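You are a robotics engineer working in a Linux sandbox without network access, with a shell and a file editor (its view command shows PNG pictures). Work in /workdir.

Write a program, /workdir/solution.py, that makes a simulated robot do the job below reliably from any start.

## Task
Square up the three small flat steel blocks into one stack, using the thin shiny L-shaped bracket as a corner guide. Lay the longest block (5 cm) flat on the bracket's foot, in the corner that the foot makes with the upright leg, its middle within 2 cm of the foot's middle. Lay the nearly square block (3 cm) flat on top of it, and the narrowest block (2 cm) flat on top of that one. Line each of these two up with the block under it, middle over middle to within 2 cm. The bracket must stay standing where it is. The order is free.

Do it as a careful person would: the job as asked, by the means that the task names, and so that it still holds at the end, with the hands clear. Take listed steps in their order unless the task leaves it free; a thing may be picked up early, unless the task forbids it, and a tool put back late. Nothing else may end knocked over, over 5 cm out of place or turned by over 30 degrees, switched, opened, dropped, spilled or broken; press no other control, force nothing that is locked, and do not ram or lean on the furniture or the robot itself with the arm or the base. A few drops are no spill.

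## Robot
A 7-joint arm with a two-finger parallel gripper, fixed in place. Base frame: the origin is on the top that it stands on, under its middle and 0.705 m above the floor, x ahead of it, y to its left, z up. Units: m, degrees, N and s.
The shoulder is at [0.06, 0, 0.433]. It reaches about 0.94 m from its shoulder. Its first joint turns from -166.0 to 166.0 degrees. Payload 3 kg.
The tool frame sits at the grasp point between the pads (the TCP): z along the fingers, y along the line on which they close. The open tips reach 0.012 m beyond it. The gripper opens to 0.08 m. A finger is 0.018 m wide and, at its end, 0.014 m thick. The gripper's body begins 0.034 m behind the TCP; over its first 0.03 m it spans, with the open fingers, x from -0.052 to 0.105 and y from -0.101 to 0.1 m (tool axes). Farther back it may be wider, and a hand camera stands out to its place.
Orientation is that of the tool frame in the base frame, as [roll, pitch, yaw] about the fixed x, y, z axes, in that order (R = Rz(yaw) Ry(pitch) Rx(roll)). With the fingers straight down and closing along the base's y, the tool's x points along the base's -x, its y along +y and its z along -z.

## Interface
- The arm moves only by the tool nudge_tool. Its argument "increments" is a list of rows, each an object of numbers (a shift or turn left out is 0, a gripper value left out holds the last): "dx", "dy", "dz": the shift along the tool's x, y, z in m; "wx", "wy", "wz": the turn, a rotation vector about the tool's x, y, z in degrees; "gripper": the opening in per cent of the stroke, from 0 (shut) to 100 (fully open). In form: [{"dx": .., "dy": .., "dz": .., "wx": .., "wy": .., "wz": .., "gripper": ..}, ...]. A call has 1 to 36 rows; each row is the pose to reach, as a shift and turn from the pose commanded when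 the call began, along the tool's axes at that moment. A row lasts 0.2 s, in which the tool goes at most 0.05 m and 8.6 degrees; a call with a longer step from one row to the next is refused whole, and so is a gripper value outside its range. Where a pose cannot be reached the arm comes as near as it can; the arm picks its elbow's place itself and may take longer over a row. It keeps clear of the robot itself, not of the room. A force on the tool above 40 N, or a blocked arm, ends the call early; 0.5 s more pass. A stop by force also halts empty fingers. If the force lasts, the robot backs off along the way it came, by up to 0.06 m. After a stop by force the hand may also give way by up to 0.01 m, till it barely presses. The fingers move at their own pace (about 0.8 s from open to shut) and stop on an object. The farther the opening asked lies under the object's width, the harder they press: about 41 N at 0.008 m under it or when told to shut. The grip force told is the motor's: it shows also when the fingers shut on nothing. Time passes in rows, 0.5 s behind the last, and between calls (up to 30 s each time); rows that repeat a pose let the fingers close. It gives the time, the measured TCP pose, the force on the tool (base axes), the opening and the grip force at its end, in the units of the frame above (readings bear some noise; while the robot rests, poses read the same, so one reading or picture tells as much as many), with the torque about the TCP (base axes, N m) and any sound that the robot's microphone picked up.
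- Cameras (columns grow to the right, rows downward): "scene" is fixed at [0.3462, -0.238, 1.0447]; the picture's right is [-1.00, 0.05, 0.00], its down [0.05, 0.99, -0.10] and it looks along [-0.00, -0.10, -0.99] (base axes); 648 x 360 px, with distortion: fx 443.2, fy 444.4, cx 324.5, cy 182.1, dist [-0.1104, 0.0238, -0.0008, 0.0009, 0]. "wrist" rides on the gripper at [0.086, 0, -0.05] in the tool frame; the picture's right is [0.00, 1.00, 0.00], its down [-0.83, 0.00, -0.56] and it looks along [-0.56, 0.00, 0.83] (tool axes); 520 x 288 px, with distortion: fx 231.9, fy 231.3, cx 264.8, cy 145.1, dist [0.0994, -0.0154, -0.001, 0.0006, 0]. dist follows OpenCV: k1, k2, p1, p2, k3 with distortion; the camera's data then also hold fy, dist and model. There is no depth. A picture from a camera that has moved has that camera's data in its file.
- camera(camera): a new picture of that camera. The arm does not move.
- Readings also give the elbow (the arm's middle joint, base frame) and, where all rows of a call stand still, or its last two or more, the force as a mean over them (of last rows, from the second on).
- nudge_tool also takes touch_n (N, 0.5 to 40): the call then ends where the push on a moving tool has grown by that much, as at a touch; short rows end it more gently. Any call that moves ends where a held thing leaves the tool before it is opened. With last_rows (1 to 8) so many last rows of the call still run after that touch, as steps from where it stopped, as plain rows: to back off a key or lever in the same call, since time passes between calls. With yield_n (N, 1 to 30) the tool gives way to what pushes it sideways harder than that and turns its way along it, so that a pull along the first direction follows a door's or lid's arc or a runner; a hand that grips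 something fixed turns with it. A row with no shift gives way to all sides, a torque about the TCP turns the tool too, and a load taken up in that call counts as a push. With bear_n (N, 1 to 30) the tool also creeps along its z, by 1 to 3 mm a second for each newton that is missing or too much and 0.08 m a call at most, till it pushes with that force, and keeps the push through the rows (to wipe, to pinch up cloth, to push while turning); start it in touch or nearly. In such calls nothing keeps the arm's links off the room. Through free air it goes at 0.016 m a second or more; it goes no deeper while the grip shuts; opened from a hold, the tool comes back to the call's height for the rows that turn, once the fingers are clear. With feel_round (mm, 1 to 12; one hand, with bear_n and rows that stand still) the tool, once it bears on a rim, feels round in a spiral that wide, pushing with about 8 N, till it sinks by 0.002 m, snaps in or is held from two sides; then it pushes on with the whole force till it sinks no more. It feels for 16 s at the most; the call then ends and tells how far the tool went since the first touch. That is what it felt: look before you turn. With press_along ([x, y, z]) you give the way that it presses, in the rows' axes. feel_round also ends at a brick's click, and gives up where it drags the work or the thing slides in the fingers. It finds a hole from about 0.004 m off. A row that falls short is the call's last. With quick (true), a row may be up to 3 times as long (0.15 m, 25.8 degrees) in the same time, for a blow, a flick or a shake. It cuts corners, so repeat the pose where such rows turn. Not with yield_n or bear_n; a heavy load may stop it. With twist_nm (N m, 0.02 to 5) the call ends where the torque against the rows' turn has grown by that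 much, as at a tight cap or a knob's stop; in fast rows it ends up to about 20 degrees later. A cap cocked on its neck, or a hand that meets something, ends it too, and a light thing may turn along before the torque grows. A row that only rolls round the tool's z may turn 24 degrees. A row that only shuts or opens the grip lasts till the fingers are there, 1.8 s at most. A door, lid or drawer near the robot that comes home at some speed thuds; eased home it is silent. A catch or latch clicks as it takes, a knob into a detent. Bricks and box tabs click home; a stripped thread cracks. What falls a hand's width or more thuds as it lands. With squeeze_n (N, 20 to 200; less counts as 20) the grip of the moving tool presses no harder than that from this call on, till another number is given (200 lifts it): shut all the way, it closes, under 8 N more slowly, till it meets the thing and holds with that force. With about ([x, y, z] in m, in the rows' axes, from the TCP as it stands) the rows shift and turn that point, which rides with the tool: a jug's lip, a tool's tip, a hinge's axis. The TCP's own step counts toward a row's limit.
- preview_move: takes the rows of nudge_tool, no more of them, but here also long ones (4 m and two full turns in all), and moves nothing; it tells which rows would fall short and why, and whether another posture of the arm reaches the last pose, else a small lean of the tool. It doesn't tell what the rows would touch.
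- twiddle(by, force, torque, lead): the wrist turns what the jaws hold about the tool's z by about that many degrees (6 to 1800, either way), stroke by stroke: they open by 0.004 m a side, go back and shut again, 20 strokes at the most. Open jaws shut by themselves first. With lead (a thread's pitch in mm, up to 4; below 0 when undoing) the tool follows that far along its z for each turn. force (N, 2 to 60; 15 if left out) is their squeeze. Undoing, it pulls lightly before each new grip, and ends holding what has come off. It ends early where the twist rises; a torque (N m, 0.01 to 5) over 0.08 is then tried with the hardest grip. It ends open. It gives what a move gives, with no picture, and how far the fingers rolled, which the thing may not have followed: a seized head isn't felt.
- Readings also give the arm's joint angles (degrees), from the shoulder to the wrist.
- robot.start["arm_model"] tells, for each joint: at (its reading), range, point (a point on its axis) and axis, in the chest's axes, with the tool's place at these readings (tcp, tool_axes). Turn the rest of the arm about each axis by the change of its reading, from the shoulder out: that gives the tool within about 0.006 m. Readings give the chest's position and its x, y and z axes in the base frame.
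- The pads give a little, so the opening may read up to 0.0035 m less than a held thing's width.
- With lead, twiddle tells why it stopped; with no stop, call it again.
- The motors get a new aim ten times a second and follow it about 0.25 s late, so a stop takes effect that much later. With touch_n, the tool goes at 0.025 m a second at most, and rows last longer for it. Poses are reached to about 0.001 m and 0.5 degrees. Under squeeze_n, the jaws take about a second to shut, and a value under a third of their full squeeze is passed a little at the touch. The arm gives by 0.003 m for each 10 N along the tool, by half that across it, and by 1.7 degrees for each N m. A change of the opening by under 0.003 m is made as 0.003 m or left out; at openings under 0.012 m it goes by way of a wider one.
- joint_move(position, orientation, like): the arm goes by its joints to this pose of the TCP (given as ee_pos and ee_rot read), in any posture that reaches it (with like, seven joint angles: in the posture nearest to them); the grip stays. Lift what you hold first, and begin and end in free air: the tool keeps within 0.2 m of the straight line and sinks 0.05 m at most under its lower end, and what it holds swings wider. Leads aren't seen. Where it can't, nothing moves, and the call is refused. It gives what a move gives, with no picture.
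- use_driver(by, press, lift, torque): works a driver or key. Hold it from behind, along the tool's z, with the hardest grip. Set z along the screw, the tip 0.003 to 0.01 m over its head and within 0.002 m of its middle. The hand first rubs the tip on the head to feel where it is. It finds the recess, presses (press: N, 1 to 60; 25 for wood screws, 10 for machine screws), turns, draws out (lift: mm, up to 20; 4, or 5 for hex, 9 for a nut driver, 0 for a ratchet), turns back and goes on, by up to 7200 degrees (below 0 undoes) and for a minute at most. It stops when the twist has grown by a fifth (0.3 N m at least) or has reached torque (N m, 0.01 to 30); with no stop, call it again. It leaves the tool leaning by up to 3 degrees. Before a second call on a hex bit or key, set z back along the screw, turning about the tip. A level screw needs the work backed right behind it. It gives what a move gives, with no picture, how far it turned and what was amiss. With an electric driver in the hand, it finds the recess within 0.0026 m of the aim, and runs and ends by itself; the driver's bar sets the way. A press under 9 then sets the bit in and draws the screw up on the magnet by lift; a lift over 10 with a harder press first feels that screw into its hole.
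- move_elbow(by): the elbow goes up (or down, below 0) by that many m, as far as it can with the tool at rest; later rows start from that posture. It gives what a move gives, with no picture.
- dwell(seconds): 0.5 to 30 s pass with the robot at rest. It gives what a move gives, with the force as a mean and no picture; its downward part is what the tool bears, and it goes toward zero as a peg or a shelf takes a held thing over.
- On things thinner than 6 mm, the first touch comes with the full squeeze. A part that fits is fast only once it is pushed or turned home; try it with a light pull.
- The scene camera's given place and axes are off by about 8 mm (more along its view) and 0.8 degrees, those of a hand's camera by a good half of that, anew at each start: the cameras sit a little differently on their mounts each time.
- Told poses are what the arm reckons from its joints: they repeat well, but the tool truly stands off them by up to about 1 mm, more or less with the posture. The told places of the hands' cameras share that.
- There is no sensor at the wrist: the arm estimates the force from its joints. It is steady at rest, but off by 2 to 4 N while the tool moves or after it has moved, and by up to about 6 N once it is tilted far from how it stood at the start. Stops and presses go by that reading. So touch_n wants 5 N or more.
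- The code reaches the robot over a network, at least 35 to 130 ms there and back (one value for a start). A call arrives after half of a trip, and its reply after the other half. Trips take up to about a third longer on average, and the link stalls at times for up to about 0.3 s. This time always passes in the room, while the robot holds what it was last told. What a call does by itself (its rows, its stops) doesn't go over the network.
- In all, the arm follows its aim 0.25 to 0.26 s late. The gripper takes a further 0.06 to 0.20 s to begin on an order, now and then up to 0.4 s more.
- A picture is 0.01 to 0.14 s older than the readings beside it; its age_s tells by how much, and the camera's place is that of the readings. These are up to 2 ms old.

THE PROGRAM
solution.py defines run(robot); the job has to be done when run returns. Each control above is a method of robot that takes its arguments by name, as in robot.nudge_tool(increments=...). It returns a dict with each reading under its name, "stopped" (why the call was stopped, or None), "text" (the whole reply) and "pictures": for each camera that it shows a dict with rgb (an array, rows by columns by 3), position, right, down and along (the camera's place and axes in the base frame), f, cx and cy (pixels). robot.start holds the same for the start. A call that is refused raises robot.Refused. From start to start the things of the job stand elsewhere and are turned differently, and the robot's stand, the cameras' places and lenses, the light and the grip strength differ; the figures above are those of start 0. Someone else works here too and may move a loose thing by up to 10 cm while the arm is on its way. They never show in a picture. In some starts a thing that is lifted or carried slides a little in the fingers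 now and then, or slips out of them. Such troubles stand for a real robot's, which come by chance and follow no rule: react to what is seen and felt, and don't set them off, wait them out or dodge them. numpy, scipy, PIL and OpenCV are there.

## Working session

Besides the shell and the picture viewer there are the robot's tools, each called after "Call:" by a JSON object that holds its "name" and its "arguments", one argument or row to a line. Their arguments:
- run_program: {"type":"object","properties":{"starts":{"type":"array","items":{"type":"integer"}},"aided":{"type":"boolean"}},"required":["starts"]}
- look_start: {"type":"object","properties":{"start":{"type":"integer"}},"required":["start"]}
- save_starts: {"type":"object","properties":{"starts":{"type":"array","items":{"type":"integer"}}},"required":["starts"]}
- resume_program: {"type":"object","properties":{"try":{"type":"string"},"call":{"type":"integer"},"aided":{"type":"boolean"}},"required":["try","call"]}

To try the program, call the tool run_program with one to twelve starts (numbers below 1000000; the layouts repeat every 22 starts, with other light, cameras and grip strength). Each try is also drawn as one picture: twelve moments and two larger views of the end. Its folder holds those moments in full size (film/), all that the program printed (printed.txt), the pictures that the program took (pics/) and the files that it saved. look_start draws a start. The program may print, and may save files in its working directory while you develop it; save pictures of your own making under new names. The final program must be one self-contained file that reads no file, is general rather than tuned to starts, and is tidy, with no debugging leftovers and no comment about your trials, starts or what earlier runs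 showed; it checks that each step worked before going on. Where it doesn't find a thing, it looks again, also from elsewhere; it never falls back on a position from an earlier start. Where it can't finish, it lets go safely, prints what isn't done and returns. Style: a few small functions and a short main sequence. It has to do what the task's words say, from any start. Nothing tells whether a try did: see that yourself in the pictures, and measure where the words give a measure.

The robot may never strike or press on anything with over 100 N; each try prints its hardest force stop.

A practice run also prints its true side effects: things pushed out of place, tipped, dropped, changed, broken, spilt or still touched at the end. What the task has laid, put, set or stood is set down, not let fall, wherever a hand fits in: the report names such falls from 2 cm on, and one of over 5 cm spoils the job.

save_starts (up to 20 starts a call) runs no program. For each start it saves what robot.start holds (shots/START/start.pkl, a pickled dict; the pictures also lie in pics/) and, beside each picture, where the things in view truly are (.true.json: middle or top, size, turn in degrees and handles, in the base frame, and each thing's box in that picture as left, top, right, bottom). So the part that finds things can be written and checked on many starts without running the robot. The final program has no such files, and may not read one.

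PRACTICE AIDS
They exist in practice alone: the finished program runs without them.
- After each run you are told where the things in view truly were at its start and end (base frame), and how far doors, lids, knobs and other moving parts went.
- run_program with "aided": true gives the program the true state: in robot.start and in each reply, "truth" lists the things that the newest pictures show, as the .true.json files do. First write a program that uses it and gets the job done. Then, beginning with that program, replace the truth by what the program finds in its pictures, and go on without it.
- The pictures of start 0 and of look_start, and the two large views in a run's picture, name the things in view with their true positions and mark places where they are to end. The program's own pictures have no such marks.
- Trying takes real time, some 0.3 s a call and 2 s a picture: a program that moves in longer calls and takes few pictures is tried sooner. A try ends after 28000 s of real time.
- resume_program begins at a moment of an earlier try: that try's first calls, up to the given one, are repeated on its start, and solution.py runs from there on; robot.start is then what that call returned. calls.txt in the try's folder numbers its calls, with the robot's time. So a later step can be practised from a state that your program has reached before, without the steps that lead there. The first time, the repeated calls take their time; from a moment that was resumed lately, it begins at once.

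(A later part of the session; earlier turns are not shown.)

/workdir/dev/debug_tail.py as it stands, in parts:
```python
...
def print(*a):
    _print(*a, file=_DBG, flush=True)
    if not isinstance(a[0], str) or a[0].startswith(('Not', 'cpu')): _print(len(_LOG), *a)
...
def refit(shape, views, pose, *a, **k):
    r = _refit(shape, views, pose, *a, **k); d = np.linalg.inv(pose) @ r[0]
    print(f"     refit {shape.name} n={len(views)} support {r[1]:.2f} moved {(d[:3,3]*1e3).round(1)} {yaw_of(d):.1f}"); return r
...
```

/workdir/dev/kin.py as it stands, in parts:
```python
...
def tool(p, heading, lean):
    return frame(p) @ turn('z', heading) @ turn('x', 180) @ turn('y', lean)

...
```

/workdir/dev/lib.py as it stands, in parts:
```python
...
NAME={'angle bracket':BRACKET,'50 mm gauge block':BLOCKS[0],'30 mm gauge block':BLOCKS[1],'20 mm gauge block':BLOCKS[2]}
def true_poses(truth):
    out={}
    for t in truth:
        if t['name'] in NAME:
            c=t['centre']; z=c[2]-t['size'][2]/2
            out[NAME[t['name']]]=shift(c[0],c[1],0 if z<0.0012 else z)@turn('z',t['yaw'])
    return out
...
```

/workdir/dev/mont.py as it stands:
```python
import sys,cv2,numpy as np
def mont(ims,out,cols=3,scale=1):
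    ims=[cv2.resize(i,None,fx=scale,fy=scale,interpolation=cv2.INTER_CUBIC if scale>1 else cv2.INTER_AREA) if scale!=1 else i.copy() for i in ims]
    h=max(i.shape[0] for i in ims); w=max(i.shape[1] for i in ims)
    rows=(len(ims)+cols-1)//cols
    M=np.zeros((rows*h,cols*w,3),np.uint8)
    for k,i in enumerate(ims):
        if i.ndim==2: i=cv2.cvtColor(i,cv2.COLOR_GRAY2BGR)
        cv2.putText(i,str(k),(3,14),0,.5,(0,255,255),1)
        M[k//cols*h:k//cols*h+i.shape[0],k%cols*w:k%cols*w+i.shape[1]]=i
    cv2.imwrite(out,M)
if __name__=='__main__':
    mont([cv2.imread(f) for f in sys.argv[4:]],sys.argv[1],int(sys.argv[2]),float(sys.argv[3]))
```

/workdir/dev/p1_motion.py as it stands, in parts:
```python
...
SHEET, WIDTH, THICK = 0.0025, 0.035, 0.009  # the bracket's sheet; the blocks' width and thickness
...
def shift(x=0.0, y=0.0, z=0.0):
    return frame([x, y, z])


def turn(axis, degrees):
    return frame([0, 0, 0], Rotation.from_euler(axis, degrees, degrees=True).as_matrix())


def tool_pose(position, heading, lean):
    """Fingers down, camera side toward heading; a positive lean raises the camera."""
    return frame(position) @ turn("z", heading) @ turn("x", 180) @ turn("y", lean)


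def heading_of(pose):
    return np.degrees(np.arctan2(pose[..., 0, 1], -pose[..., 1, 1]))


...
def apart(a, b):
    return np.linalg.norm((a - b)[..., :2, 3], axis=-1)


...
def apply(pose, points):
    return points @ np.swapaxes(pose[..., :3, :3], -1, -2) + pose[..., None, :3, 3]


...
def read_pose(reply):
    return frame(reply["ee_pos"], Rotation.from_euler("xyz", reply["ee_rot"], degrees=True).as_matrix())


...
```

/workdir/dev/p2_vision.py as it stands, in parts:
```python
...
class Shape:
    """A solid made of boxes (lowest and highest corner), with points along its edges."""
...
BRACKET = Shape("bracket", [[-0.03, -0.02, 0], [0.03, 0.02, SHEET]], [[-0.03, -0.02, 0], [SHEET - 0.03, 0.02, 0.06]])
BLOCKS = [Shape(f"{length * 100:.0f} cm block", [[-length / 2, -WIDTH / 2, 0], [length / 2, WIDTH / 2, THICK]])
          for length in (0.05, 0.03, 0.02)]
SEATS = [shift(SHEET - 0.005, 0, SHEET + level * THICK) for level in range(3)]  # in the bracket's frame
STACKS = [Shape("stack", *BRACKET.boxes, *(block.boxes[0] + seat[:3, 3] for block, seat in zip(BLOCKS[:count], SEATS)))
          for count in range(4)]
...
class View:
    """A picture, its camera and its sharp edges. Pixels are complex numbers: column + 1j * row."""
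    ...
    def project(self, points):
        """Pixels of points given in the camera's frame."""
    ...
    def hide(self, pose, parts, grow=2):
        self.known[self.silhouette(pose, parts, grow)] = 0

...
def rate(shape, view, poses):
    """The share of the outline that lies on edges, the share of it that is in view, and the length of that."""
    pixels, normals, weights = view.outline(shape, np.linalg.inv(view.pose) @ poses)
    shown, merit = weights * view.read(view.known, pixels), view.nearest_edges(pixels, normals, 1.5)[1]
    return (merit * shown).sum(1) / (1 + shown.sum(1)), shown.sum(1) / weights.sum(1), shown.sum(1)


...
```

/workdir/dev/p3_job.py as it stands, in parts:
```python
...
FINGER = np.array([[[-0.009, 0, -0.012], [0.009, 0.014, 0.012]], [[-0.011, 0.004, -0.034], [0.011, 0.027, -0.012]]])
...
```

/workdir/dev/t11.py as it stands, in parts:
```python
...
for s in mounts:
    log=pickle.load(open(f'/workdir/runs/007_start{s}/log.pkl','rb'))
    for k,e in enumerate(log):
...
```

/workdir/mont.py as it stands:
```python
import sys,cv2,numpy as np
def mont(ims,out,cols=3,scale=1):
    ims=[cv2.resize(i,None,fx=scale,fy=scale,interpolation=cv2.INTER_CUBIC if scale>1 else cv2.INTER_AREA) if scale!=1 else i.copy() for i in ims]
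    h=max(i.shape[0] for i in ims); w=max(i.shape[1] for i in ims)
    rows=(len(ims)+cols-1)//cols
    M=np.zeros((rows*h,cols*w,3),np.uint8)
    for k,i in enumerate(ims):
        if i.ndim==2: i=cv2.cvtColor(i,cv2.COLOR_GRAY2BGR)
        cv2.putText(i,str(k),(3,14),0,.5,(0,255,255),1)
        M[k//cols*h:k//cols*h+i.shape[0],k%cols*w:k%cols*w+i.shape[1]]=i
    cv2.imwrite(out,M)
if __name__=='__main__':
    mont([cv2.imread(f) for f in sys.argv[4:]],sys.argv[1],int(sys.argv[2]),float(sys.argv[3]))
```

```bash
cd /workdir; grep -v "^     seen" runs/010_start25/debug.txt | cut -c1-170 | sed -n 8,75p; echo; grep -v "^     seen" runs/010_start26/debug.txt | cut -c1-170 | sed -n 8,200p | grep -v "circle"
```

```text
     refit bracket n=4 support 0.92 moved [-5.4  0.1  0. ] 0.1
MOUNT [-0.002   0.0037  0.002 ] [0.6627 -0.0622 0.0000] yaw 157.9
  pic 7 t=28.7 at [0.622 0.127 0.19 ] h 68 lean 0 ['look_at', 'stack', 'run']
     refit 5 cm block n=1 support 0.93 moved [-0.8 -0.2  0. ] -0.1
PLAN 5 cm block from [0.5927 0.0542 0.0000] yaw -107.7 to [0.6651 -0.0631 0.0025] yaw -22.1 direct True span 0.035 lean 20 offset [-0.01  0.  ] cost 0.30
  pic 8 t=35.2 at [0.596 0.064 0.125] h -108 lean 20 ['pick', 'stack', 'run']
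     refit 5 cm block n=1 support 0.97 moved [0.8 1.9 0. ] 0.1
  pic 9 t=40.6 at [0.597 0.062 0.045] h -108 lean 20 ['pick', 'stack', 'run']
     refit 5 cm block n=1 support 0.00 moved [-0.3  1.   0. ] -0.5
the 5 cm block is not where it was
  pic 10 t=46.7 at [ 0.505 -0.031  0.19 ] h -108 lean 0 ['look_at', 'stack', 'run']
     refit 5 cm block n=1 support 0.96 moved [ 0.3 -2.8  0. ] -0.1
PLAN 5 cm block from [0.5309 0.0426 0.0000] yaw -106.1 to [0.6651 -0.0631 0.0025] yaw -22.1 direct True span 0.035 lean 20 offset [-0.01  0.  ] cost 0.30
  pic 11 t=50.6 at [0.534 0.052 0.125] h -106 lean 20 ['pick', 'stack', 'run']
     refit 5 cm block n=1 support 0.94 moved [-0.6  0.1  0. ] -0.1
  pic 12 t=56.0 at [0.534 0.053 0.045] h -106 lean 20 ['pick', 'stack', 'run']
     refit 5 cm block n=1 support 0.93 moved [-2.  -0.7  0. ] -0.4
     lower touch=False z 0.0154 goal 0.0154 F [0.6, -0.3, 0.7]
     STOP nudge_tool 64.3 [0.5333, 0.0543, 0.0818] stopped in row 4: the held thing left the tool; the commanded pose is now the measured one None
stopped in row 4: the held thing left the tool; the commanded pose is now the measured one
  pic 13 t=71.3 at [ 0.511 -0.021  0.19 ] h -106 lean 0 ['look_at', 'find', 'stack']
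  pic 14 t=72.5 at [ 0.508 -0.032  0.19 ] h -106 lean 0 ['look_at', 'stack', 'run']
     refit 5 cm block n=1 support 0.96 moved [ 0.2 -0.2  0. ] 0.0
PLAN 5 cm block from [0.5300 0.0434 0.0000] yaw -102.9 to [0.6651 -0.0631 0.0025] yaw -22.1 direct True span 0.035 lean 20 offset [-0.01  0.  ] cost 0.30
  pic 15 t=76.1 at [0.532 0.053 0.125] h -103 lean 20 ['pick', 'stack', 'run']
     refit 5 cm block n=1 support 0.91 moved [-0.7 -0.2  0. ] -0.3
  pic 16 t=81.5 at [0.532 0.054 0.045] h -103 lean 20 ['pick', 'stack', 'run']
     refit 5 cm block n=1 support 0.90 moved [-0.4 -0.6  0. ] 0.2
     lower touch=False z 0.0154 goal 0.0154 F [-0.6, 0.3, 0.3]
  pic 17 t=94.8 at [ 0.628 -0.048  0.125] h -22 lean 20 ['check_load', 'stack', 'run']
     refit 5 cm block n=1 support 0.80 moved [-1.2  0.  -0.2] 0.0
     refit stack n=1 support 0.90 moved [ 0.4 -0.4  0. ] 0.0
     lower touch=True z 0.0177 goal 0.0131 F [-1.2, -0.2, 1.0]
  pic 18 t=110.9 at [ 0.666 -0.063  0.125] h -22 lean 0 ['look_at', 'circle', 'inspect']
  pic 19 t=114.0 at [ 0.632 -0.086  0.125] h -112 lean 0 ['look_at', 'circle', 'inspect']
  pic 20 t=117.2 at [ 0.631 -0.05   0.125] h 158 lean 0 ['look_at', 'circle', 'inspect']
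  pic 21 t=120.4 at [ 0.657 -0.023  0.125] h 68 lean 0 ['look_at', 'circle', 'inspect']
     refit stack n=4 support 0.87 moved [-4.7  0.7  0. ] 0.0
     refit 5 cm block n=4 support 0.84 moved [ 1.3 -1.1  0. ] 0.4
INSPECT 5 cm block 0.001708785262377231
  pic 22 t=129.0 at [0.382 0.038 0.19 ] h 48 lean -15 ['look_at', 'stack', 'run']
     refit 3 cm block n=1 support 0.91 moved [1.3 4.7 0. ] -0.3
PLAN 3 cm block from [0.2830 -0.0782 0.0000] yaw 94.3 to [0.6692 -0.0656 0.0115] yaw -22.1 direct True span 0.035 lean 30 offset [-0.006  0.   ] cost 0.55
  pic 23 t=136.6 at [ 0.283 -0.084  0.125] h 94 lean 30 ['pick', 'stack', 'run']
     refit 3 cm block n=1 support 0.86 moved [-0.9  0.1  0. ] 0.4
  pic 24 t=141.9 at [ 0.283 -0.085  0.046] h 95 lean 30 ['pick', 'stack', 'run']
     refit 3 cm block n=1 support 0.89 moved [-0.5 -0.2  0. ] -0.0
     lower touch=False z 0.0159 goal 0.0159 F [-1.0, -1.2, -1.0]
     STOP nudge_tool 151.2 [0.2831, -0.0855, 0.1245] stopped in row 7: the held thing left the tool; the commanded pose is now the measured one None
stopped in row 7: the held thing left the tool; the commanded pose is now the measured one
  pic 25 t=156.3 at [ 0.287 -0.13   0.19 ] h 95 lean 35 ['look_at', 'find', 'stack']
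  pic 26 t=160.6 at [0.355 0.121 0.19 ] h 95 lean 0 ['look_at', 'stack', 'run']
     refit 3 cm block n=1 support 0.91 moved [ 1. -3.  0.] 2.2
PLAN 3 cm block from [0.3612 0.0397 0.0000] yaw 163.2 to [0.6692 -0.0656 0.0115] yaw -22.1 direct True span 0.035 lean 30 offset [-0.006  0.   ] cost 2.05
  pic 27 t=165.6 at [0.367 0.039 0.125] h 178 lean 30 ['pick', 'stack', 'run']
     refit 3 cm block n=1 support 0.79 moved [0.7 0.3 0. ] -1.4
  pic 28 t=170.9 at [0.368 0.039 0.046] h 177 lean 30 ['pick', 'stack', 'run']
     refit 3 cm block n=1 support 0.61 moved [-0.9 -0.5  0. ] -1.1
     lower touch=False z 0.0159 goal 0.0159 F [0.1, 0.1, -0.4]
  pic 29 t=188.8 at [ 0.636 -0.052  0.125] h -22 lean 30 ['check_load', 'stack', 'run']
     refit 3 cm block n=1 support 0.78 moved [ 3.9 -0.  -0.6] 0.0
     refit stack n=1 support 0.86 moved [ 0.6 -0.1  0. ] 0.2
     lower touch=True z 0.0281 goal 0.0230 F [1.3, 0.1, 2.6]
  pic 30 t=205.8 at [ 0.67  -0.066  0.125] h -22 lean 0 ['look_at', 'circle', 'inspect']
  pic 31 t=209.0 at [ 0.636 -0.088  0.125] h -112 lean 0 ['look_at', 'circle', 'inspect']
  pic 32 t=212.2 at [ 0.636 -0.052  0.125] h 158 lean 0 ['look_at', 'circle', 'inspect']
  pic 33 t=215.4 at [ 0.661 -0.026  0.125] h 68 lean 0 ['look_at', 'circle', 'inspect']
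     refit stack n=4 support 0.81 moved [0.1 0.1 0. ] -0.0

     refit bracket n=4 support 0.87 moved [-3.3 -3.9  0. ] 0.7
MOUNT [0.0002 0.0019 0.0109] [0.7683 -0.0224 0.0000] yaw 144.7
  pic 7 t=36.7 at [ 0.633 -0.05   0.19 ] h 54 lean 0 ['look_at', 'stack', 'run']
     refit 5 cm block n=1 support 0.92 moved [0.6 0.3 0. ] -2.4
PLAN 5 cm block from [0.5898 -0.1101 0.0000] yaw -155.5 to [0.7703 -0.0239 0.0025] yaw -35.3 direct True span 0.035 lean 20 offset [-0.01  0.  ] cost 0.30
  pic 8 t=42.3 at [ 0.599 -0.106  0.125] h -155 lean 20 ['pick', 'stack', 'run']
     refit 5 cm block n=1 support 0.85 moved [1.4 0.8 0. ] -0.6
  pic 9 t=47.6 at [ 0.597 -0.108  0.045] h -157 lean 20 ['pick', 'stack', 'run']
     refit 5 cm block n=1 support 0.76 moved [-1.5  0.1  0. ] 1.8
     lower touch=False z 0.0154 goal 0.0154 F [0.5, 0.7, 0.4]
  pic 10 t=60.5 at [ 0.738 -0.001  0.125] h -35 lean 20 ['check_load', 'stack', 'run']
     refit 5 cm block n=1 support 0.90 moved [-1.4  0.   0.4] -0.0
     refit stack n=1 support 0.90 moved [0.1 0.1 0. ] -0.2
     lower touch=True z 0.0185 goal 0.0125 F [-1.2, 1.1, -0.4]
     refit stack n=4 support 0.83 moved [-1.2  0.   0. ] -0.7
     refit 5 cm block n=4 support 0.88 moved [0.3 1.2 0. ] -0.2
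INSPECT 5 cm block 0.0012574224296378101
  pic 15 t=88.0 at [0.661 0.016 0.19 ] h 55 lean 0 ['look_at', 'stack', 'run']
     refit 3 cm block n=1 support 0.90 moved [0.4 1.2 0. ] 0.2
PLAN 3 cm block from [0.6153 -0.0454 0.0000] yaw -163.6 to [0.7713 -0.0246 0.0115] yaw -35.9 direct True span 0.035 lean 20 offset [-0.006  0.   ] cost 0.30
  pic 16 t=94.2 at [ 0.621 -0.044  0.125] h -164 lean 20 ['pick', 'stack', 'run']
     refit 3 cm block n=1 support 0.84 moved [-0.9  1.3  0. ] 1.6
  pic 17 t=99.4 at [ 0.622 -0.044  0.045] h -161 lean 20 ['pick', 'stack', 'run']
     refit 3 cm block n=1 support 0.76 moved [-0.8  0.1  0. ] 0.5
     lower touch=False z 0.0154 goal 0.0154 F [1.1, 0.8, 0.9]
  pic 18 t=112.1 at [ 0.742 -0.003  0.125] h -36 lean 20 ['check_load', 'stack', 'run']
     refit 3 cm block n=1 support 0.84 moved [0.2 0.  0.3] -0.0
     refit stack n=1 support 0.80 moved [-0.2  0.2  0. ] -2.4
     lower touch=True z 0.0274 goal 0.0215 F [0.8, 1.2, -0.6]
     refit stack n=4 support 0.81 moved [-0.6  0.1  0. ] 0.1
     refit 3 cm block n=4 support 0.80 moved [ 0.1 -0.6  0. ] 0.7
INSPECT 3 cm block 0.0006116506269617292
  pic 23 t=143.2 at [0.378 0.001 0.19 ] h 54 lean 0 ['look_at', 'stack', 'run']
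     refit 2 cm block n=1 support 0.92 moved [1.1 0.7 0. ] -2.4
PLAN 2 cm block from [0.3346 -0.0622 0.0000] yaw 97.7 to [0.7717 -0.0250 0.0205] yaw -35.8 direct True span 0.035 lean 10 offset [-0.004  0.   ] cost 0.55
  pic 24 t=147.4 at [ 0.335 -0.066  0.125] h 98 lean 10 ['pick', 'stack', 'run']
     refit 2 cm block n=1 support 0.91 moved [-0.3  0.9  0. ] -0.4
  pic 25 t=152.8 at [ 0.334 -0.067  0.044] h 98 lean 10 ['pick', 'stack', 'run']
     refit 2 cm block n=1 support 0.87 moved [-1.  -0.6  0. ] 0.2
     lower touch=False z 0.0144 goal 0.0144 F [0.5, 0.2, 1.0]
     STOP joint_move 165.4 [0.5418, -0.0369, 0.1241] the held thing left the tool; the commanded pose is now the measured one None
the held thing left the tool; the commanded pose is now the measured one
  pic 26 t=170.8 at [ 0.475 -0.075  0.19 ] h -150 lean 0 ['look_at', 'find', 'stack']
  pic 27 t=171.9 at [ 0.465 -0.079  0.19 ] h -150 lean 0 ['look_at', 'stack', 'run']
     refit 2 cm block n=1 support 0.93 moved [-0.4  0.3  0. ] 0.9
PLAN 2 cm block from [0.5308 -0.0410 0.0000] yaw -150.1 to [0.7717 -0.0250 0.0205] yaw -35.8 direct True span 0.035 lean 20 offset [-0.004  0.   ] cost 0.30
  pic 28 t=175.2 at [ 0.534 -0.039  0.125] h -150 lean 20 ['pick', 'stack', 'run']
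     refit 2 cm block n=1 support 0.89 moved [-1.2  0.2  0. ] -0.8
  pic 29 t=180.4 at [ 0.536 -0.039  0.045] h -151 lean 20 ['pick', 'stack', 'run']
     refit 2 cm block n=1 support 0.88 moved [-0.6  0.1  0. ] -0.2
     lower touch=False z 0.0154 goal 0.0154 F [1.1, 1.2, 2.0]
     STOP nudge_tool 188.7 [0.5361, -0.038, 0.1247] stopped in row 7: the held thing left the tool; the commanded pose is now the measured one None
stopped in row 7: the held thing left the tool; the commanded pose is now the measured one
  pic 30 t=194.2 at [ 0.469 -0.075  0.19 ] h -151 lean 0 ['look_at', 'find', 'stack']
  pic 31 t=195.2 at [ 0.464 -0.078  0.19 ] h -151 lean 0 ['look_at', 'stack', 'run']
     refit 2 cm block n=1 support 0.85 moved [ 0.5 -0.1  0. ] 0.0
PLAN 2 cm block from [0.5314 -0.0405 0.0000] yaw -152.2 to [0.7717 -0.0250 0.0205] yaw -35.8 direct True span 0.035 lean 20 offset [-0.004  0.   ] cost 0.30
  pic 32 t=198.5 at [ 0.535 -0.039  0.125] h -152 lean 20 ['pick', 'stack', 'run']
     refit 2 cm block n=1 support 0.95 moved [-0.7  0.   0. ] 0.2
  pic 33 t=203.6 at [ 0.536 -0.038  0.045] h -152 lean 20 ['pick', 'stack', 'run']
     refit 2 cm block n=1 support 0.88 moved [-1.  -0.2  0. ] 0.1
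     lower touch=False z 0.0154 goal 0.0154 F [1.4, 2.0, 1.4]
  pic 34 t=216.1 at [ 0.744 -0.005  0.125] h -36 lean 20 ['check_load', 'stack', 'run']
     refit 2 cm block n=1 support 0.77 moved [-7.4  0.  -0. ] 0.0
     refit stack n=1 support 0.79 moved [-0.2  0.3  0. ] -0.2
     lower touch=True z 0.0374 goal 0.0309 F [-0.6, 0.8, -0.7]
     refit stack n=4 support 0.73 moved [-0.2 -0.   0. ] -0.3
     refit 2 cm block n=4 support 0.80 moved [-6.5  0.3  0. ] -0.3
INSPECT 2 cm block 0.006469555981528704
the 2 cm block does not lie well
  pic 39 t=244.2 at [0.822 0.033 0.19 ] h 54 lean 0 ['look_at', 'stack', 'run']
     refit 2 cm block n=1 support 0.67 moved [ 1.1 -1.6  0. ] 0.3
PLAN 2 cm block from [0.7770 -0.0272 0.0205] yaw -36.2 to [0.7719 -0.0251 0.0205] yaw -36.2 direct True span 0.035 lean 10 offset [-0.004  0.   ] cost 0.55
  pic 40 t=253.4 at [ 0.774 -0.025  0.125] h -36 lean 10 ['pick', 'stack', 'run']
     refit 2 cm block n=1 support 0.73 moved [ 1.1 -1.3  0. ] -0.5
  pic 41 t=258.0 at [ 0.774 -0.027  0.065] h -37 lean 10 ['pick', 'stack', 'run']
     refit 2 cm block n=1 support 0.83 moved [1.7 4.  0. ] -0.8
     lower touch=False z 0.0349 goal 0.0349 F [-0.8, 0.5, 0.3]
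  pic 42 t=267.3 at [ 0.744 -0.005  0.125] h -36 lean 10 ['check_load', 'stack', 'run']
     refit 2 cm block n=1 support 0.92 moved [-2.8  0.   0.2] -0.0
     refit stack n=1 support 0.74 moved [-0.1  0.4  0. ] -0.1
     lower touch=True z 0.0352 goal 0.0297 F [-0.6, 1.0, 0.6]
     refit stack n=4 support 0.77 moved [-0.1  0.1  0. ] 0.2
     refit 2 cm block n=4 support 0.79 moved [-1.6 -0.   0. ] -0.2
INSPECT 2 cm block 0.0015667454243732805
cpu 15.220754773
```

```bash
cd /workdir/dev; cat > t17.py <<'E'
from lib import *
ims=[]
for d in sorted(glob.glob('../runs/009_*')+glob.glob('../runs/010_*')):
    L=pickle.load(open(d+'/log.pkl','rb'))
    for i,e in enumerate(L):
        if 'check_load' in e['who']:
            b=BLOCKS[e['stacked']]
            t=[t for t in e['truth'] if t['name'] in NAME and NAME[t['name']] is b]
            prev=[t for t in L[i-1]['truth'] if t['name'] in NAME and NAME[t['name']] is b]
            if not t: print(d,i,'not in truth'); continue
            t=t[0]; tool=read_pose(e['reply'])
            c=(np.linalg.inv(tool_pose(tool[:3,3],heading_of(tool),0))@np.r_[t['centre'],1])[:3]
            ptool=read_pose(L[i-1]['reply'])
            c0=(np.linalg.inv(tool_pose(ptool[:3,3]-[0,0,.03],heading_of(ptool),0))@np.r_[prev[0]['centre'],1])[:3] if prev else np.zeros(3)
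            print(d[-12:],i,b.name,'lean %.0f'%np.degrees(np.arcsin(tool[2,0])),c0*1e3,c*1e3,{k:v for k,v in t.items() if k in('size','tilt')})
            v=View(e['pic'],e['mount']); im=e['pic']['rgb'][...,::-1].copy()
            im=cv2.resize(im,None,fx=2,fy=2,interpolation=cv2.INTER_CUBIC)
            im=im[276:576,330:730].copy(); cv2.putText(im,f"{d[-3:]} {i}",(5,20),0,.6,(0,0,255),2)
            ims.append(im)
print(t)
mont(ims[:24],'/tmp/m.png',5,0.75)
E
python3 t17.py
```

```text
s/009_start0 21 5 cm block lean 20 [ 8.81  0.22 10.5 ] [10.81 -0.42 10.2 ] {'size': [0.05, 0.035, 0.009], 'tilt': 0}
s/009_start0 29 3 cm block lean 20 [ 4.91  0.93 10.5 ] [ 7.37 -0.36 10.4 ] {'size': [0.03, 0.035, 0.009], 'tilt': 0}
s/009_start0 37 2 cm block lean 20 [ 5.41  0.14 10.5 ] [ 5.54 -0.13 11.5 ] {'size': [0.02, 0.035, 0.009], 'tilt': 0}
s/009_start9 10 5 cm block lean 30 [11.02 -0.47 10.6 ] [10.98 -0.26 11.7 ] {'size': [0.05, 0.035, 0.009], 'tilt': 0}
s/009_start9 18 3 cm block lean 30 [ 5.75 -0.2  10.8 ] [11.51  0.14 11.1 ] {'size': [0.03, 0.035, 0.009], 'tilt': 0}
s/009_start9 30 2 cm block lean 20 [ 4.65  0.23 10.4 ] [ 4.99  0.22 11.6 ] {'size': [0.02, 0.035, 0.009], 'tilt': 3}
/010_start23 10 5 cm block lean 10 [9.01 0.79 9.2 ] [ 8.58  0.82 10.2 ] {'size': [0.05, 0.035, 0.009], 'tilt': 0}
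/010_start23 18 3 cm block lean 10 [5.73 0.18 9.6 ] [ 6.26 -0.11 10.4 ] {'size': [0.03, 0.035, 0.009], 'tilt': 0}
/010_start23 26 2 cm block lean 20 [ 3.32  0.72 10.8 ] [ 3.04 -0.23 11.3 ] {'size': [0.02, 0.035, 0.009], 'tilt': 3}
/010_start24 13 5 cm block lean 20 [11.08  0.57 10.5 ] [ 9.55  0.1  11.9 ] {'size': [0.05, 0.035, 0.009], 'tilt': 2}
/010_start24 25 3 cm block lean 40 [ 6.15 -1.13 10.9 ] [ 6.58  0.15 11.8 ] {'size': [0.03, 0.035, 0.009], 'tilt': 3}
/010_start24 33 2 cm block lean 30 [ 0.02 -0.91 11.  ] [-0.4   0.46 15.6 ] {'size': [0.02, 0.035, 0.009], 'tilt': 3}
/010_start25 17 5 cm block lean 20 [ 9.28  0.64 10.4 ] [11.68 -0.24 10.2 ] {'size': [0.05, 0.035, 0.009], 'tilt': 0}
/010_start25 29 3 cm block lean 30 [ 7.16  0.93 10.8 ] [11.94 -0.16 13.4 ] {'size': [0.03, 0.035, 0.009], 'tilt': 8}
/010_start25 37 2 cm block lean 10 [3.59 0.94 9.2 ] [ 4.43 -1.06  9.7 ] {'size': [0.02, 0.035, 0.009], 'tilt': 0}
/010_start26 10 5 cm block lean 20 [8.38 0.05 9.9 ] [ 9.74  0.09 10.6 ] {'size': [0.05, 0.035, 0.009], 'tilt': 0}
/010_start26 18 3 cm block lean 20 [ 4.49 -0.48 10.1 ] [ 5.46 -0.13 10.9 ] {'size': [0.03, 0.035, 0.009], 'tilt': 0}
/010_start26 34 2 cm block lean 20 [ 2.53  0.77 10.5 ] [ 4.01 -0.42 11.5 ] {'size': [0.02, 0.035, 0.009], 'tilt': 0}
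/010_start26 42 2 cm block lean 10 [3.66 0.39 9.7 ] [2.99 0.53 9.9 ] {'size': [0.02, 0.035, 0.009], 'tilt': 0}
/010_start27 10 5 cm block lean 30 [ 0.73 -0.73 10.7 ] [-0.8   0.13 11.9 ] {'size': [0.05, 0.035, 0.009], 'tilt': 0}
/010_start27 18 3 cm block lean 10 [4.75 0.88 9.1 ] [ 9.64  0.39 11.5 ] {'size': [0.03, 0.035, 0.009], 'tilt': 5}
/010_start27 26 2 cm block lean 10 [-0.09  0.69  9.6 ] [-0.62 -0.65 11.9 ] {'size': [0.02, 0.035, 0.009], 'tilt': 3}
/010_start28 9 5 cm block lean 20 [10.38  0.18 10.1 ] [11.45  0.24 10.9 ] {'size': [0.05, 0.035, 0.009], 'tilt': 0}
/010_start28 17 3 cm block lean 20 [ 6.7   0.56 10.6 ] [ 6.17 -0.79 10.4 ] {'size': [0.03, 0.035, 0.009], 'tilt': 0}
/010_start28 25 2 cm block lean 20 [ 3.4  0.  10.5] [ 3.23  0.2  11.3 ] {'size': [0.02, 0.035, 0.009], 'tilt': 0}
/010_start29 15 5 cm block lean 10 [-1.    0.09  9.3 ] [ 1.46 -0.26  9.9 ] {'size': [0.05, 0.035, 0.009], 'tilt': 0}
/010_start29 23 3 cm block lean 20 [ 1.17 -0.69 10.4 ] [ 1.91 -0.82 11.3 ] {'size': [0.03, 0.035, 0.009], 'tilt': 0}
/010_start29 31 2 cm block lean 10 [0.68 0.58 9.6 ] [ 0.86 -0.99 11.1 ] {'size': [0.02, 0.035, 0.009], 'tilt': 0}
/010_start30 13 5 cm block lean 20 [10.25  0.3  10.4 ] [11.07  0.16 10.8 ] {'size': [0.05, 0.035, 0.009], 'tilt': 0}
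{'name': '50 mm gauge block', 'centre': [0.489, 0.527, 0.114], 'size': [0.05, 0.035, 0.009], 'yaw': -34.0, 'tilt': 0, 'foot_top_z': [0.109, 0.118]}
```

View /tmp/m.png

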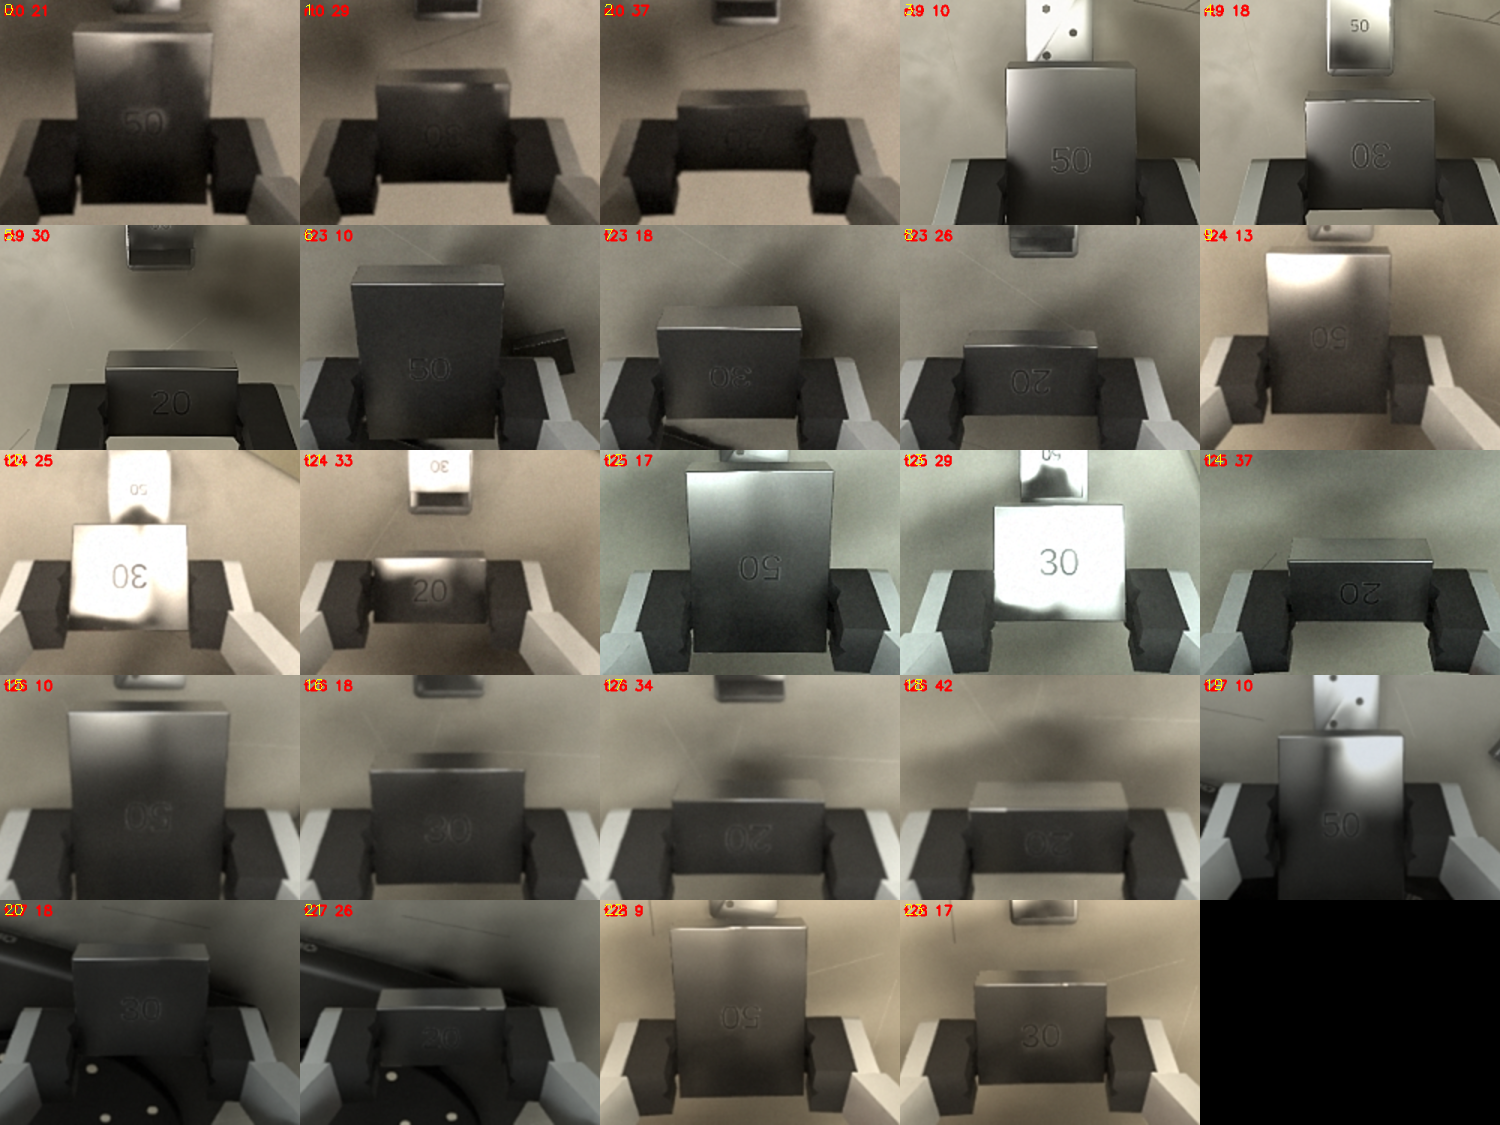

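```bash
cd /workdir/dev; cat >> lib.py <<'E'
def lview(e,mount=None):
    m=e['mount'] if mount is None else mount
    view=View(e['pic'],np.eye(4) if m is None else m)
    finger = np.array([*itertools.product(*FINGER[0].T), *itertools.product(*FINGER[1].T)])+[0,e['reply']['width']/2,0]
    view.hide(e['cmd'],[finger,finger*[1,-1,1]],5)
    return view
def logs(*pats):
    for pat in pats:
        for d in sorted(glob.glob(f'/workdir/runs/{pat}/log.pkl')):
            yield d.split('/')[-2], pickle.load(open(d,'rb'))
def tpose(e,shape):
    t=[t for t in e['truth'] if NAME.get(t['name']) is shape]
    return true_poses(t).get(shape)
E
cat > t18.py <<'E'
from lib import *
TOPS=[Shape('top',[[*b.boxes[0,0,:2],THICK-0.0006],b.boxes[0,1]]) for b in BLOCKS]
res=[]
for d,L in logs('009_*','010_*'):
    for i,e in enumerate(L):
        if 'check_load' in e['who']:
            k=e['stacked']; b=BLOCKS[k]; tp=tpose(e,b); tool=e['cmd']; lean=np.degrees(np.arcsin(tool[2,0]))
            flat=tool_pose(tool[:3,3],heading_of(tool),0)
            tips = 0.012 * np.cos(np.radians(lean)) + 0.009 * abs(np.sin(np.radians(lean)))
            base=shift(*tool[:3,3])@turn('z',heading_of(tool))@shift(0,0,-tips-.001)
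            c=(np.linalg.inv(base)@tp)[:3,3]; L_=2*b.boxes[0,1,0]
            off=0.2*L_*(c[0]>0.1*L_)
            pose0=base@shift(off)
            v=lview(e); row=[]
            for shape,spread in ((b,[.004,0,.001,0,0,0]),(b,[.004,0,.002,0,.06,0]),(TOPS[k],[.004,0,.001,0,0,0]),(TOPS[k],[.004,0,.002,0,.06,0]),(TOPS[k],[.004,0,.0,0,0,0]),(TOPS[k],[.004,0.002,.002,0,0.06,0])):
                p,s,_=refit(shape,[v],pose0,(0.008,0),spread)
                row+=[((np.linalg.inv(base)@p@shift(0,0,THICK/2))[0,3]-c[0])*1e3,s]
            res.append(row); print(d,i,k,'%.0f'%lean,'slide %.1f'%((c[0]-off)*1e3),np.array(row))
res=np.array(res); print(res[:,::2].mean(0),res[:,::2].std(0),np.abs(res[:,::2]).max(0))
E
python3 t18.py
```

```text
009_start0 21 0 20 slide 0.5 [-1.15  0.92 -1.05  0.89 -1.14  0.95 -0.78  0.95 -1.43  0.95 -0.76  0.94]
009_start0 29 1 20 slide 1.1 [-2.22  0.89 -2.24  0.9  -2.25  0.86 -1.89  0.9  -2.1   0.87 -1.89  0.9 ]
009_start0 37 2 20 slide 2.2 [-2.09  0.9  -2.54  0.93 -1.89  0.81 -2.11  0.8  -1.63  0.8  -2.11  0.8 ]
009_start9 10 0 30 slide 0.7 [-0.58  0.79 -0.41  0.83 -0.52  0.85 -0.13  0.87 -0.6   0.87 -0.68  0.98]
009_start9 18 1 30 slide 5.8 [-0.29  0.83 -0.8   0.82 -0.38  0.93 -0.64  0.88 -0.27  0.91 -0.61  0.9 ]
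009_start9 30 2 20 slide 0.9 [ 0.05  0.92  0.14  0.92 -0.5   0.96 -0.49  0.96 -0.32  0.96 -0.49  0.96]
010_start23 10 0 10 slide -1.3 [1.43 0.72 2.3  0.76 0.29 0.74 2.19 0.81 0.8  0.72 1.26 0.91]
010_start23 18 1 10 slide 0.2 [ 0.89  0.81  0.99  0.8  -0.29  0.89  0.14  0.92  0.46  0.9   0.29  0.96]
010_start23 26 2 20 slide -1.3 [1.36 0.85 1.41 0.85 1.1  0.96 1.11 0.96 1.16 0.96 1.11 0.96]
010_start24 13 0 20 slide -0.8 [0.79 0.88 0.51 0.95 1.04 0.86 0.25 0.96 0.91 0.91 0.67 0.9 ]
010_start24 25 1 40 slide 0.9 [0.3  0.95 0.17 0.94 0.54 0.97 0.44 0.97 0.54 0.97 0.42 0.96]
010_start24 33 2 30 slide -0.3 [1.65 0.85 1.17 0.87 1.81 0.96 1.77 0.97 1.95 0.96 1.77 0.97]
010_start25 17 0 20 slide 1.7 [-2.83  0.8  -2.75  0.79 -0.28  0.96 -0.22  0.96 -0.6   0.83 -0.21  0.95]
010_start25 29 1 30 slide 5.9 [-2.    0.78 -2.26  0.81 -0.37  0.91 -0.74  0.98 -0.31  0.91 -0.75  0.98]
010_start25 37 2 10 slide 0.6 [-0.72  0.86 -0.36  0.87 -2.07  0.95 -1.83  0.95 -1.75  0.95 -1.83  0.95]
010_start26 10 0 20 slide -1.0 [-0.44  0.9  -0.08  0.91 -1.38  0.9  -0.75  0.95 -1.53  0.89  2.29  0.91]
010_start26 18 1 20 slide -0.0 [ 0.16  0.84  0.24  0.83  0.45  0.96  0.58  0.93 -0.1   0.97  0.59  0.97]
010_start26 34 2 20 slide 0.2 [-7.6   0.77 -7.67  0.77 -1.03  0.93 -2.44  0.96 -1.09  0.93 -2.44  0.96]
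010_start26 42 2 10 slide -0.8 [-1.95  0.92 -1.67  0.92 -3.34  0.96 -3.22  0.96 -2.75  0.96 -3.22  0.96]
010_start27 10 0 30 slide -0.8 [ 0.18  0.87  0.14  0.87  0.2   0.97  0.13  0.97  0.22  0.97 -0.01  0.97]
010_start27 18 1 10 slide 3.6 [2.02 0.71 1.79 0.72 1.89 0.75 1.32 0.77 1.69 0.75 1.6  0.77]
010_start27 26 2 10 slide -0.5 [1.68 0.8  1.85 0.8  0.88 0.78 0.83 0.79 1.04 0.78 0.83 0.79]
010_start28 9 0 20 slide 1.6 [ 0.63  0.84 -1.96  0.83 -0.06  0.97  0.33  0.93  0.06  0.97 -0.11  0.96]
010_start28 17 1 20 slide 0.6 [-0.5   0.86 -0.3   0.86 -1.18  0.92 -1.13  0.9  -0.96  0.92 -0.8   0.96]
010_start28 25 2 20 slide -0.5 [-0.06  0.86  0.07  0.87  0.04  0.95  0.08  0.95 -0.06  0.95  0.08  0.95]
010_start29 15 0 10 slide 1.1 [-1.56  0.67 -1.21  0.78 -2.37  0.82 -2.68  0.8  -2.3   0.82 -3.07  0.8 ]
010_start29 23 1 20 slide 2.1 [-1.8   0.87 -1.67  0.89 -2.86  0.94 -2.53  0.94 -1.77  0.94 -2.53  0.94]
010_start29 31 2 10 slide 0.8 [-0.8   0.94 -0.79  0.92 -1.56  0.67 -1.44  0.95 -1.35  0.64 -1.44  0.95]
010_start30 13 0 20 slide 0.6 [-0.13  0.96 -0.1   0.94 -0.    0.95  0.05  0.95 -0.33  0.93 -0.03  0.93]
[-0.54 -0.59 -0.53 -0.47 -0.43 -0.42] [1.85 1.89 1.31 1.35 1.19 1.43] [7.6  7.67 3.34 3.22 2.75 3.22]
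```

```bash
cd /workdir/dev; cat > t19.py <<'E'
from lib import *
# ghost scores in the stack inspection
for d,L in logs('009_*','010_*'):
    idx=[i for i,e in enumerate(L) if 'inspect' in e['who']]
    for j in range(0,len(idx),4):
        es=[L[i] for i in idx[j:j+4]]; k=es[0]['stacked']
        views=[lview(e) for e in es]
        br,s,_=refit(STACKS[k+1],views,es[0]['places']['bracket'],(0.004,0.004))
        alt=[refit(STACKS[n],views,br,(0,0))[1] for n in range(4)]
        for v in views: v.hide(br,BRACKET.corners[1:])
        row=[]
        for n in range(3):
            p,s,_=refit(BLOCKS[n],views,br@SEATS[n],(0.012,0.008)); row+=[s,apart(p,br@SEATS[n])*1e3]
        print(d,k,'stacks',np.array(alt),'blocks',np.array(row))
E
time python3 t19.py
```

```text
009_start0 0 stacks [0.77 0.82 0.74 0.71] blocks [0.85 0.77 0.48 5.97 0.35 3.09]
009_start0 1 stacks [0.74 0.76 0.76 0.71] blocks [0.7  0.26 0.63 1.6  0.54 2.54]
009_start0 2 stacks [0.75 0.75 0.73 0.77] blocks [0.57 0.18 0.51 6.73 0.66 0.82]
009_start9 0 stacks [0.83 0.87 0.78 0.73] blocks [0.86 1.6  0.47 4.4  0.33 3.38]
009_start9 1 stacks [0.8  0.81 0.85 0.79] blocks [0.74 1.65 0.83 1.01 0.6  3.97]
009_start9 2 stacks [0.81 0.81 0.81 0.85] blocks [0.72 2.17 0.69 1.08 0.77 0.74]
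010_start23 0 stacks [0.77 0.82 0.73 0.69] blocks [0.89 1.09 0.48 4.63 0.32 2.94]
010_start23 1 stacks [0.78 0.78 0.83 0.76] blocks [0.67 0.99 0.87 0.4  0.47 1.4 ]
010_start23 2 stacks [0.76 0.76 0.75 0.81] blocks [0.63 1.81 0.62 1.4  0.8  0.42]
010_start24 0 stacks [0.76 0.81 0.73 0.68] blocks [0.86 0.76 0.51 5.4  0.26 4.54]
010_start24 1 stacks [0.74 0.76 0.8  0.73] blocks [0.72 0.49 0.84 0.67 0.55 5.32]
010_start24 2 stacks [0.75 0.76 0.76 0.78] blocks [0.66 0.62 0.64 1.28 0.74 2.44]
010_start25 0 stacks [0.85 0.85 0.78 0.74] blocks [0.84 1.71 0.5  6.4  0.28 5.34]
010_start25 1 stacks [0.8  0.8  0.81 0.76] blocks [0.69 1.64 0.75 1.72 0.58 4.08]
010_start25 2 stacks [0.76 0.77 0.75 0.79] blocks [0.64 2.22 0.6  1.46 0.7  0.7 ]
010_start26 0 stacks [0.8  0.83 0.75 0.71] blocks [0.88 1.26 0.51 4.61 0.33 3.51]
010_start26 1 stacks [0.79 0.78 0.81 0.75] blocks [0.69 1.1  0.8  0.61 0.53 5.42]
010_start26 2 stacks [0.73 0.73 0.74 0.73] blocks [0.63 1.21 0.65 0.7  0.8  6.47]
010_start26 2 stacks [0.73 0.73 0.73 0.77] blocks [0.62 1.18 0.62 0.52 0.79 1.57]
010_start27 0 stacks [0.8  0.81 0.74 0.69] blocks [0.88 1.44 0.49 5.32 0.29 3.8 ]
010_start27 1 stacks [0.78 0.79 0.81 0.74] blocks [0.74 0.8  0.88 1.53 0.44 0.82]
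010_start27 2 stacks [0.74 0.73 0.73 0.78] blocks [0.58 0.75 0.61 1.4  0.74 0.83]
010_start28 0 stacks [0.83 0.86 0.78 0.73] blocks [ 0.86  0.66  0.5  10.38  0.37  1.85]
010_start28 1 stacks [0.82 0.84 0.87 0.81] blocks [0.7  0.56 0.77 0.6  0.6  5.97]
010_start28 2 stacks [0.81 0.82 0.81 0.84] blocks [0.63 0.56 0.62 0.24 0.76 0.63]
010_start29 0 stacks [0.82 0.87 0.78 0.73] blocks [0.87 0.6  0.47 5.86 0.3  1.68]
010_start29 1 stacks [0.8  0.81 0.85 0.79] blocks [0.65 0.64 0.8  0.54 0.56 4.57]
010_start29 2 stacks [0.8  0.81 0.81 0.84] blocks [0.69 0.67 0.64 0.32 0.71 0.19]
010_start30 0 stacks [0.84 0.88 0.8  0.75] blocks [0.84 2.   0.53 6.04 0.31 3.75]
real	0m21.125s
user	0m21.147s
sys	0m0.220s
```

```bash
cd /workdir/dev; cat > t19.py <<'E'
from lib import *
TOPS=[Shape('top',[[*b.boxes[0,0,:2],THICK-0.0006],b.boxes[0,1]]) for b in BLOCKS]
ims=[]
for d,L in logs('009_*','010_*'):
    idx=[i for i,e in enumerate(L) if 'inspect' in e['who']]
    for j in range(0,len(idx),4):
        es=[L[i] for i in idx[j:j+4]]; k=es[0]['stacked']
        views=[lview(e) for e in es]
        br,s,_=refit(STACKS[k+1],views,es[0]['places']['bracket'],(0.004,0.004))
        for v in views: v.hide(br,BRACKET.corners[1:])
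        row=[]
        for n in range(3):
            p,s,_=refit(TOPS[n],views,br@SEATS[n],(0.012,0.008)); row+=[s,apart(p,br@SEATS[n])*1e3]
            if n==k:
                tp=tpose(es[0],BLOCKS[k]); err=(np.linalg.inv(br)@p-np.linalg.inv(br)@tp)[:2,3]*1e3 if tp is not None else None
                per=np.array([rate(TOPS[n],v,p[None])[0][0] for v in views])
                if k==2 and len(ims)<24:
                    for v in views:
                        c=v.project(apply(np.linalg.inv(v.pose)@p,np.zeros((1,3))))[0]; x,y=int(np.clip(c.real-50,0,420)),int(np.clip(c.imag-50,0,188))
                        ims.append(cv2.resize(v.rgb[y:y+100,x:x+100,::-1],None,fx=2,fy=2,interpolation=cv2.INTER_CUBIC))
        print(d,k,'tops',np.array(row),err,per)
mont(ims,'/tmp/m.png',8,0.9)
E
time python3 t19.py
```

```text
009_start0 0 tops [0.85 0.28 0.43 4.82 0.34 2.99] [ 0.46 -0.02] [0.81 0.8  0.95 0.82]
009_start0 1 tops [0.69 0.29 0.74 1.73 0.45 2.96] [1.45 0.25] [0.6  0.73 0.8  0.84]
009_start0 2 tops [0.57 0.43 0.5  1.58 0.72 0.26] [ 1.54 -0.69] [0.68 0.59 0.81 0.82]
009_start9 0 tops [0.84 1.79 0.42 4.22 0.35 2.75] [-0.09 -0.32] [0.7  0.86 0.86 0.95]
009_start9 1 tops [0.71 1.72 0.85 0.81 0.43 4.21] [-0.87  0.24] [0.77 0.9  0.84 0.88]
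009_start9 2 tops [0.66 2.46 0.68 1.55 0.85 0.66] [-0.3   0.27] [0.78 0.86 0.89 0.88]
010_start23 0 tops [0.9  1.16 0.4  4.35 0.34 2.94] [-0.47  0.09] [0.78 0.93 0.93 0.95]
010_start23 1 tops [0.61 1.12 0.89 0.44 0.41 2.24] [-1.38  0.38] [0.94 0.83 0.89 0.9 ]
010_start23 2 tops [0.56 2.15 0.59 1.49 0.82 0.48] [-0.64  0.88] [0.92 0.75 0.83 0.77]
010_start24 0 tops [0.88 0.85 0.38 5.07 0.24 0.99] [ 0.02 -0.14] [0.94 0.89 0.76 0.91]
010_start24 1 tops [0.7  0.79 0.86 0.31 0.4  5.15] [ 0.35 -0.16] [0.86 0.88 0.84 0.87]
010_start24 2 tops [0.62 1.29 0.56 2.02 0.83 2.15] [0.1  0.23] [0.92 0.83 0.85 0.72]
010_start25 0 tops [0.88 1.71 0.37 6.4  0.35 3.94] [0.4  0.09] [0.9  0.85 0.87 0.9 ]
010_start25 1 tops [0.64 1.41 0.82 2.4  0.45 4.49] [-0.44  0.06] [0.61 0.77 0.93 0.96]
010_start25 2 tops [0.62 1.97 0.58 2.08 0.82 1.11] [-0.48  0.4 ] [0.75 0.8  0.85 0.88]
010_start26 0 tops [0.89 1.17 0.45 4.6  0.31 3.41] [0.01 1.31] [0.75 0.91 0.96 0.92]
010_start26 1 tops [0.68 1.29 0.85 0.44 0.41 5.61] [-0.13  0.58] [0.83 0.85 0.9  0.84]
010_start26 2 tops [0.61 1.59 0.6  0.73 0.89 6.62] [-0.22 -0.06] [0.79 0.92 0.93 0.9 ]
010_start26 2 tops [0.52 1.52 0.57 0.47 0.81 1.49] [-0.17 -0.11] [0.89 0.78 0.73 0.85]
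010_start27 0 tops [ 0.87  1.32  0.44 10.73  0.3   5.77] [0.41 0.07] [0.95 0.85 0.85 0.85]
010_start27 1 tops [0.66 0.87 0.91 1.57 0.37 1.88] [-0.49 -0.44] [0.89 0.9  0.93 0.9 ]
010_start27 2 tops [0.59 2.45 0.52 1.21 0.8  1.19] [-0.71 -0.93] [0.91 0.75 0.71 0.82]
010_start28 0 tops [0.9  0.93 0.46 2.43 0.37 1.57] [-0.15  0.95] [0.92 0.84 0.96 0.87]
010_start28 1 tops [0.7  0.95 0.82 0.32 0.51 4.76] [-0.07 -0.42] [0.71 0.72 0.94 0.93]
010_start28 2 tops [0.56 0.82 0.55 0.58 0.8  0.49] [-0.2  -0.31] [0.79 0.66 0.86 0.89]
010_start29 0 tops [0.88 0.69 0.38 2.47 0.32 1.65] [1.11 0.85] [0.97 0.85 0.78 0.91]
010_start29 1 tops [0.65 0.84 0.86 0.48 0.4  4.74] [0.17 1.28] [0.82 0.88 0.94 0.78]
010_start29 2 tops [0.62 0.68 0.58 0.42 0.78 0.44] [0.83 0.69] [0.75 0.7  0.95 0.73]
010_start30 0 tops [0.86 1.4  0.42 5.04 0.3  1.79] [0.75 0.14] [0.82 0.91 0.89 0.82]
real	0m16.925s
user	0m16.:00s
sys	0m0.180s
```

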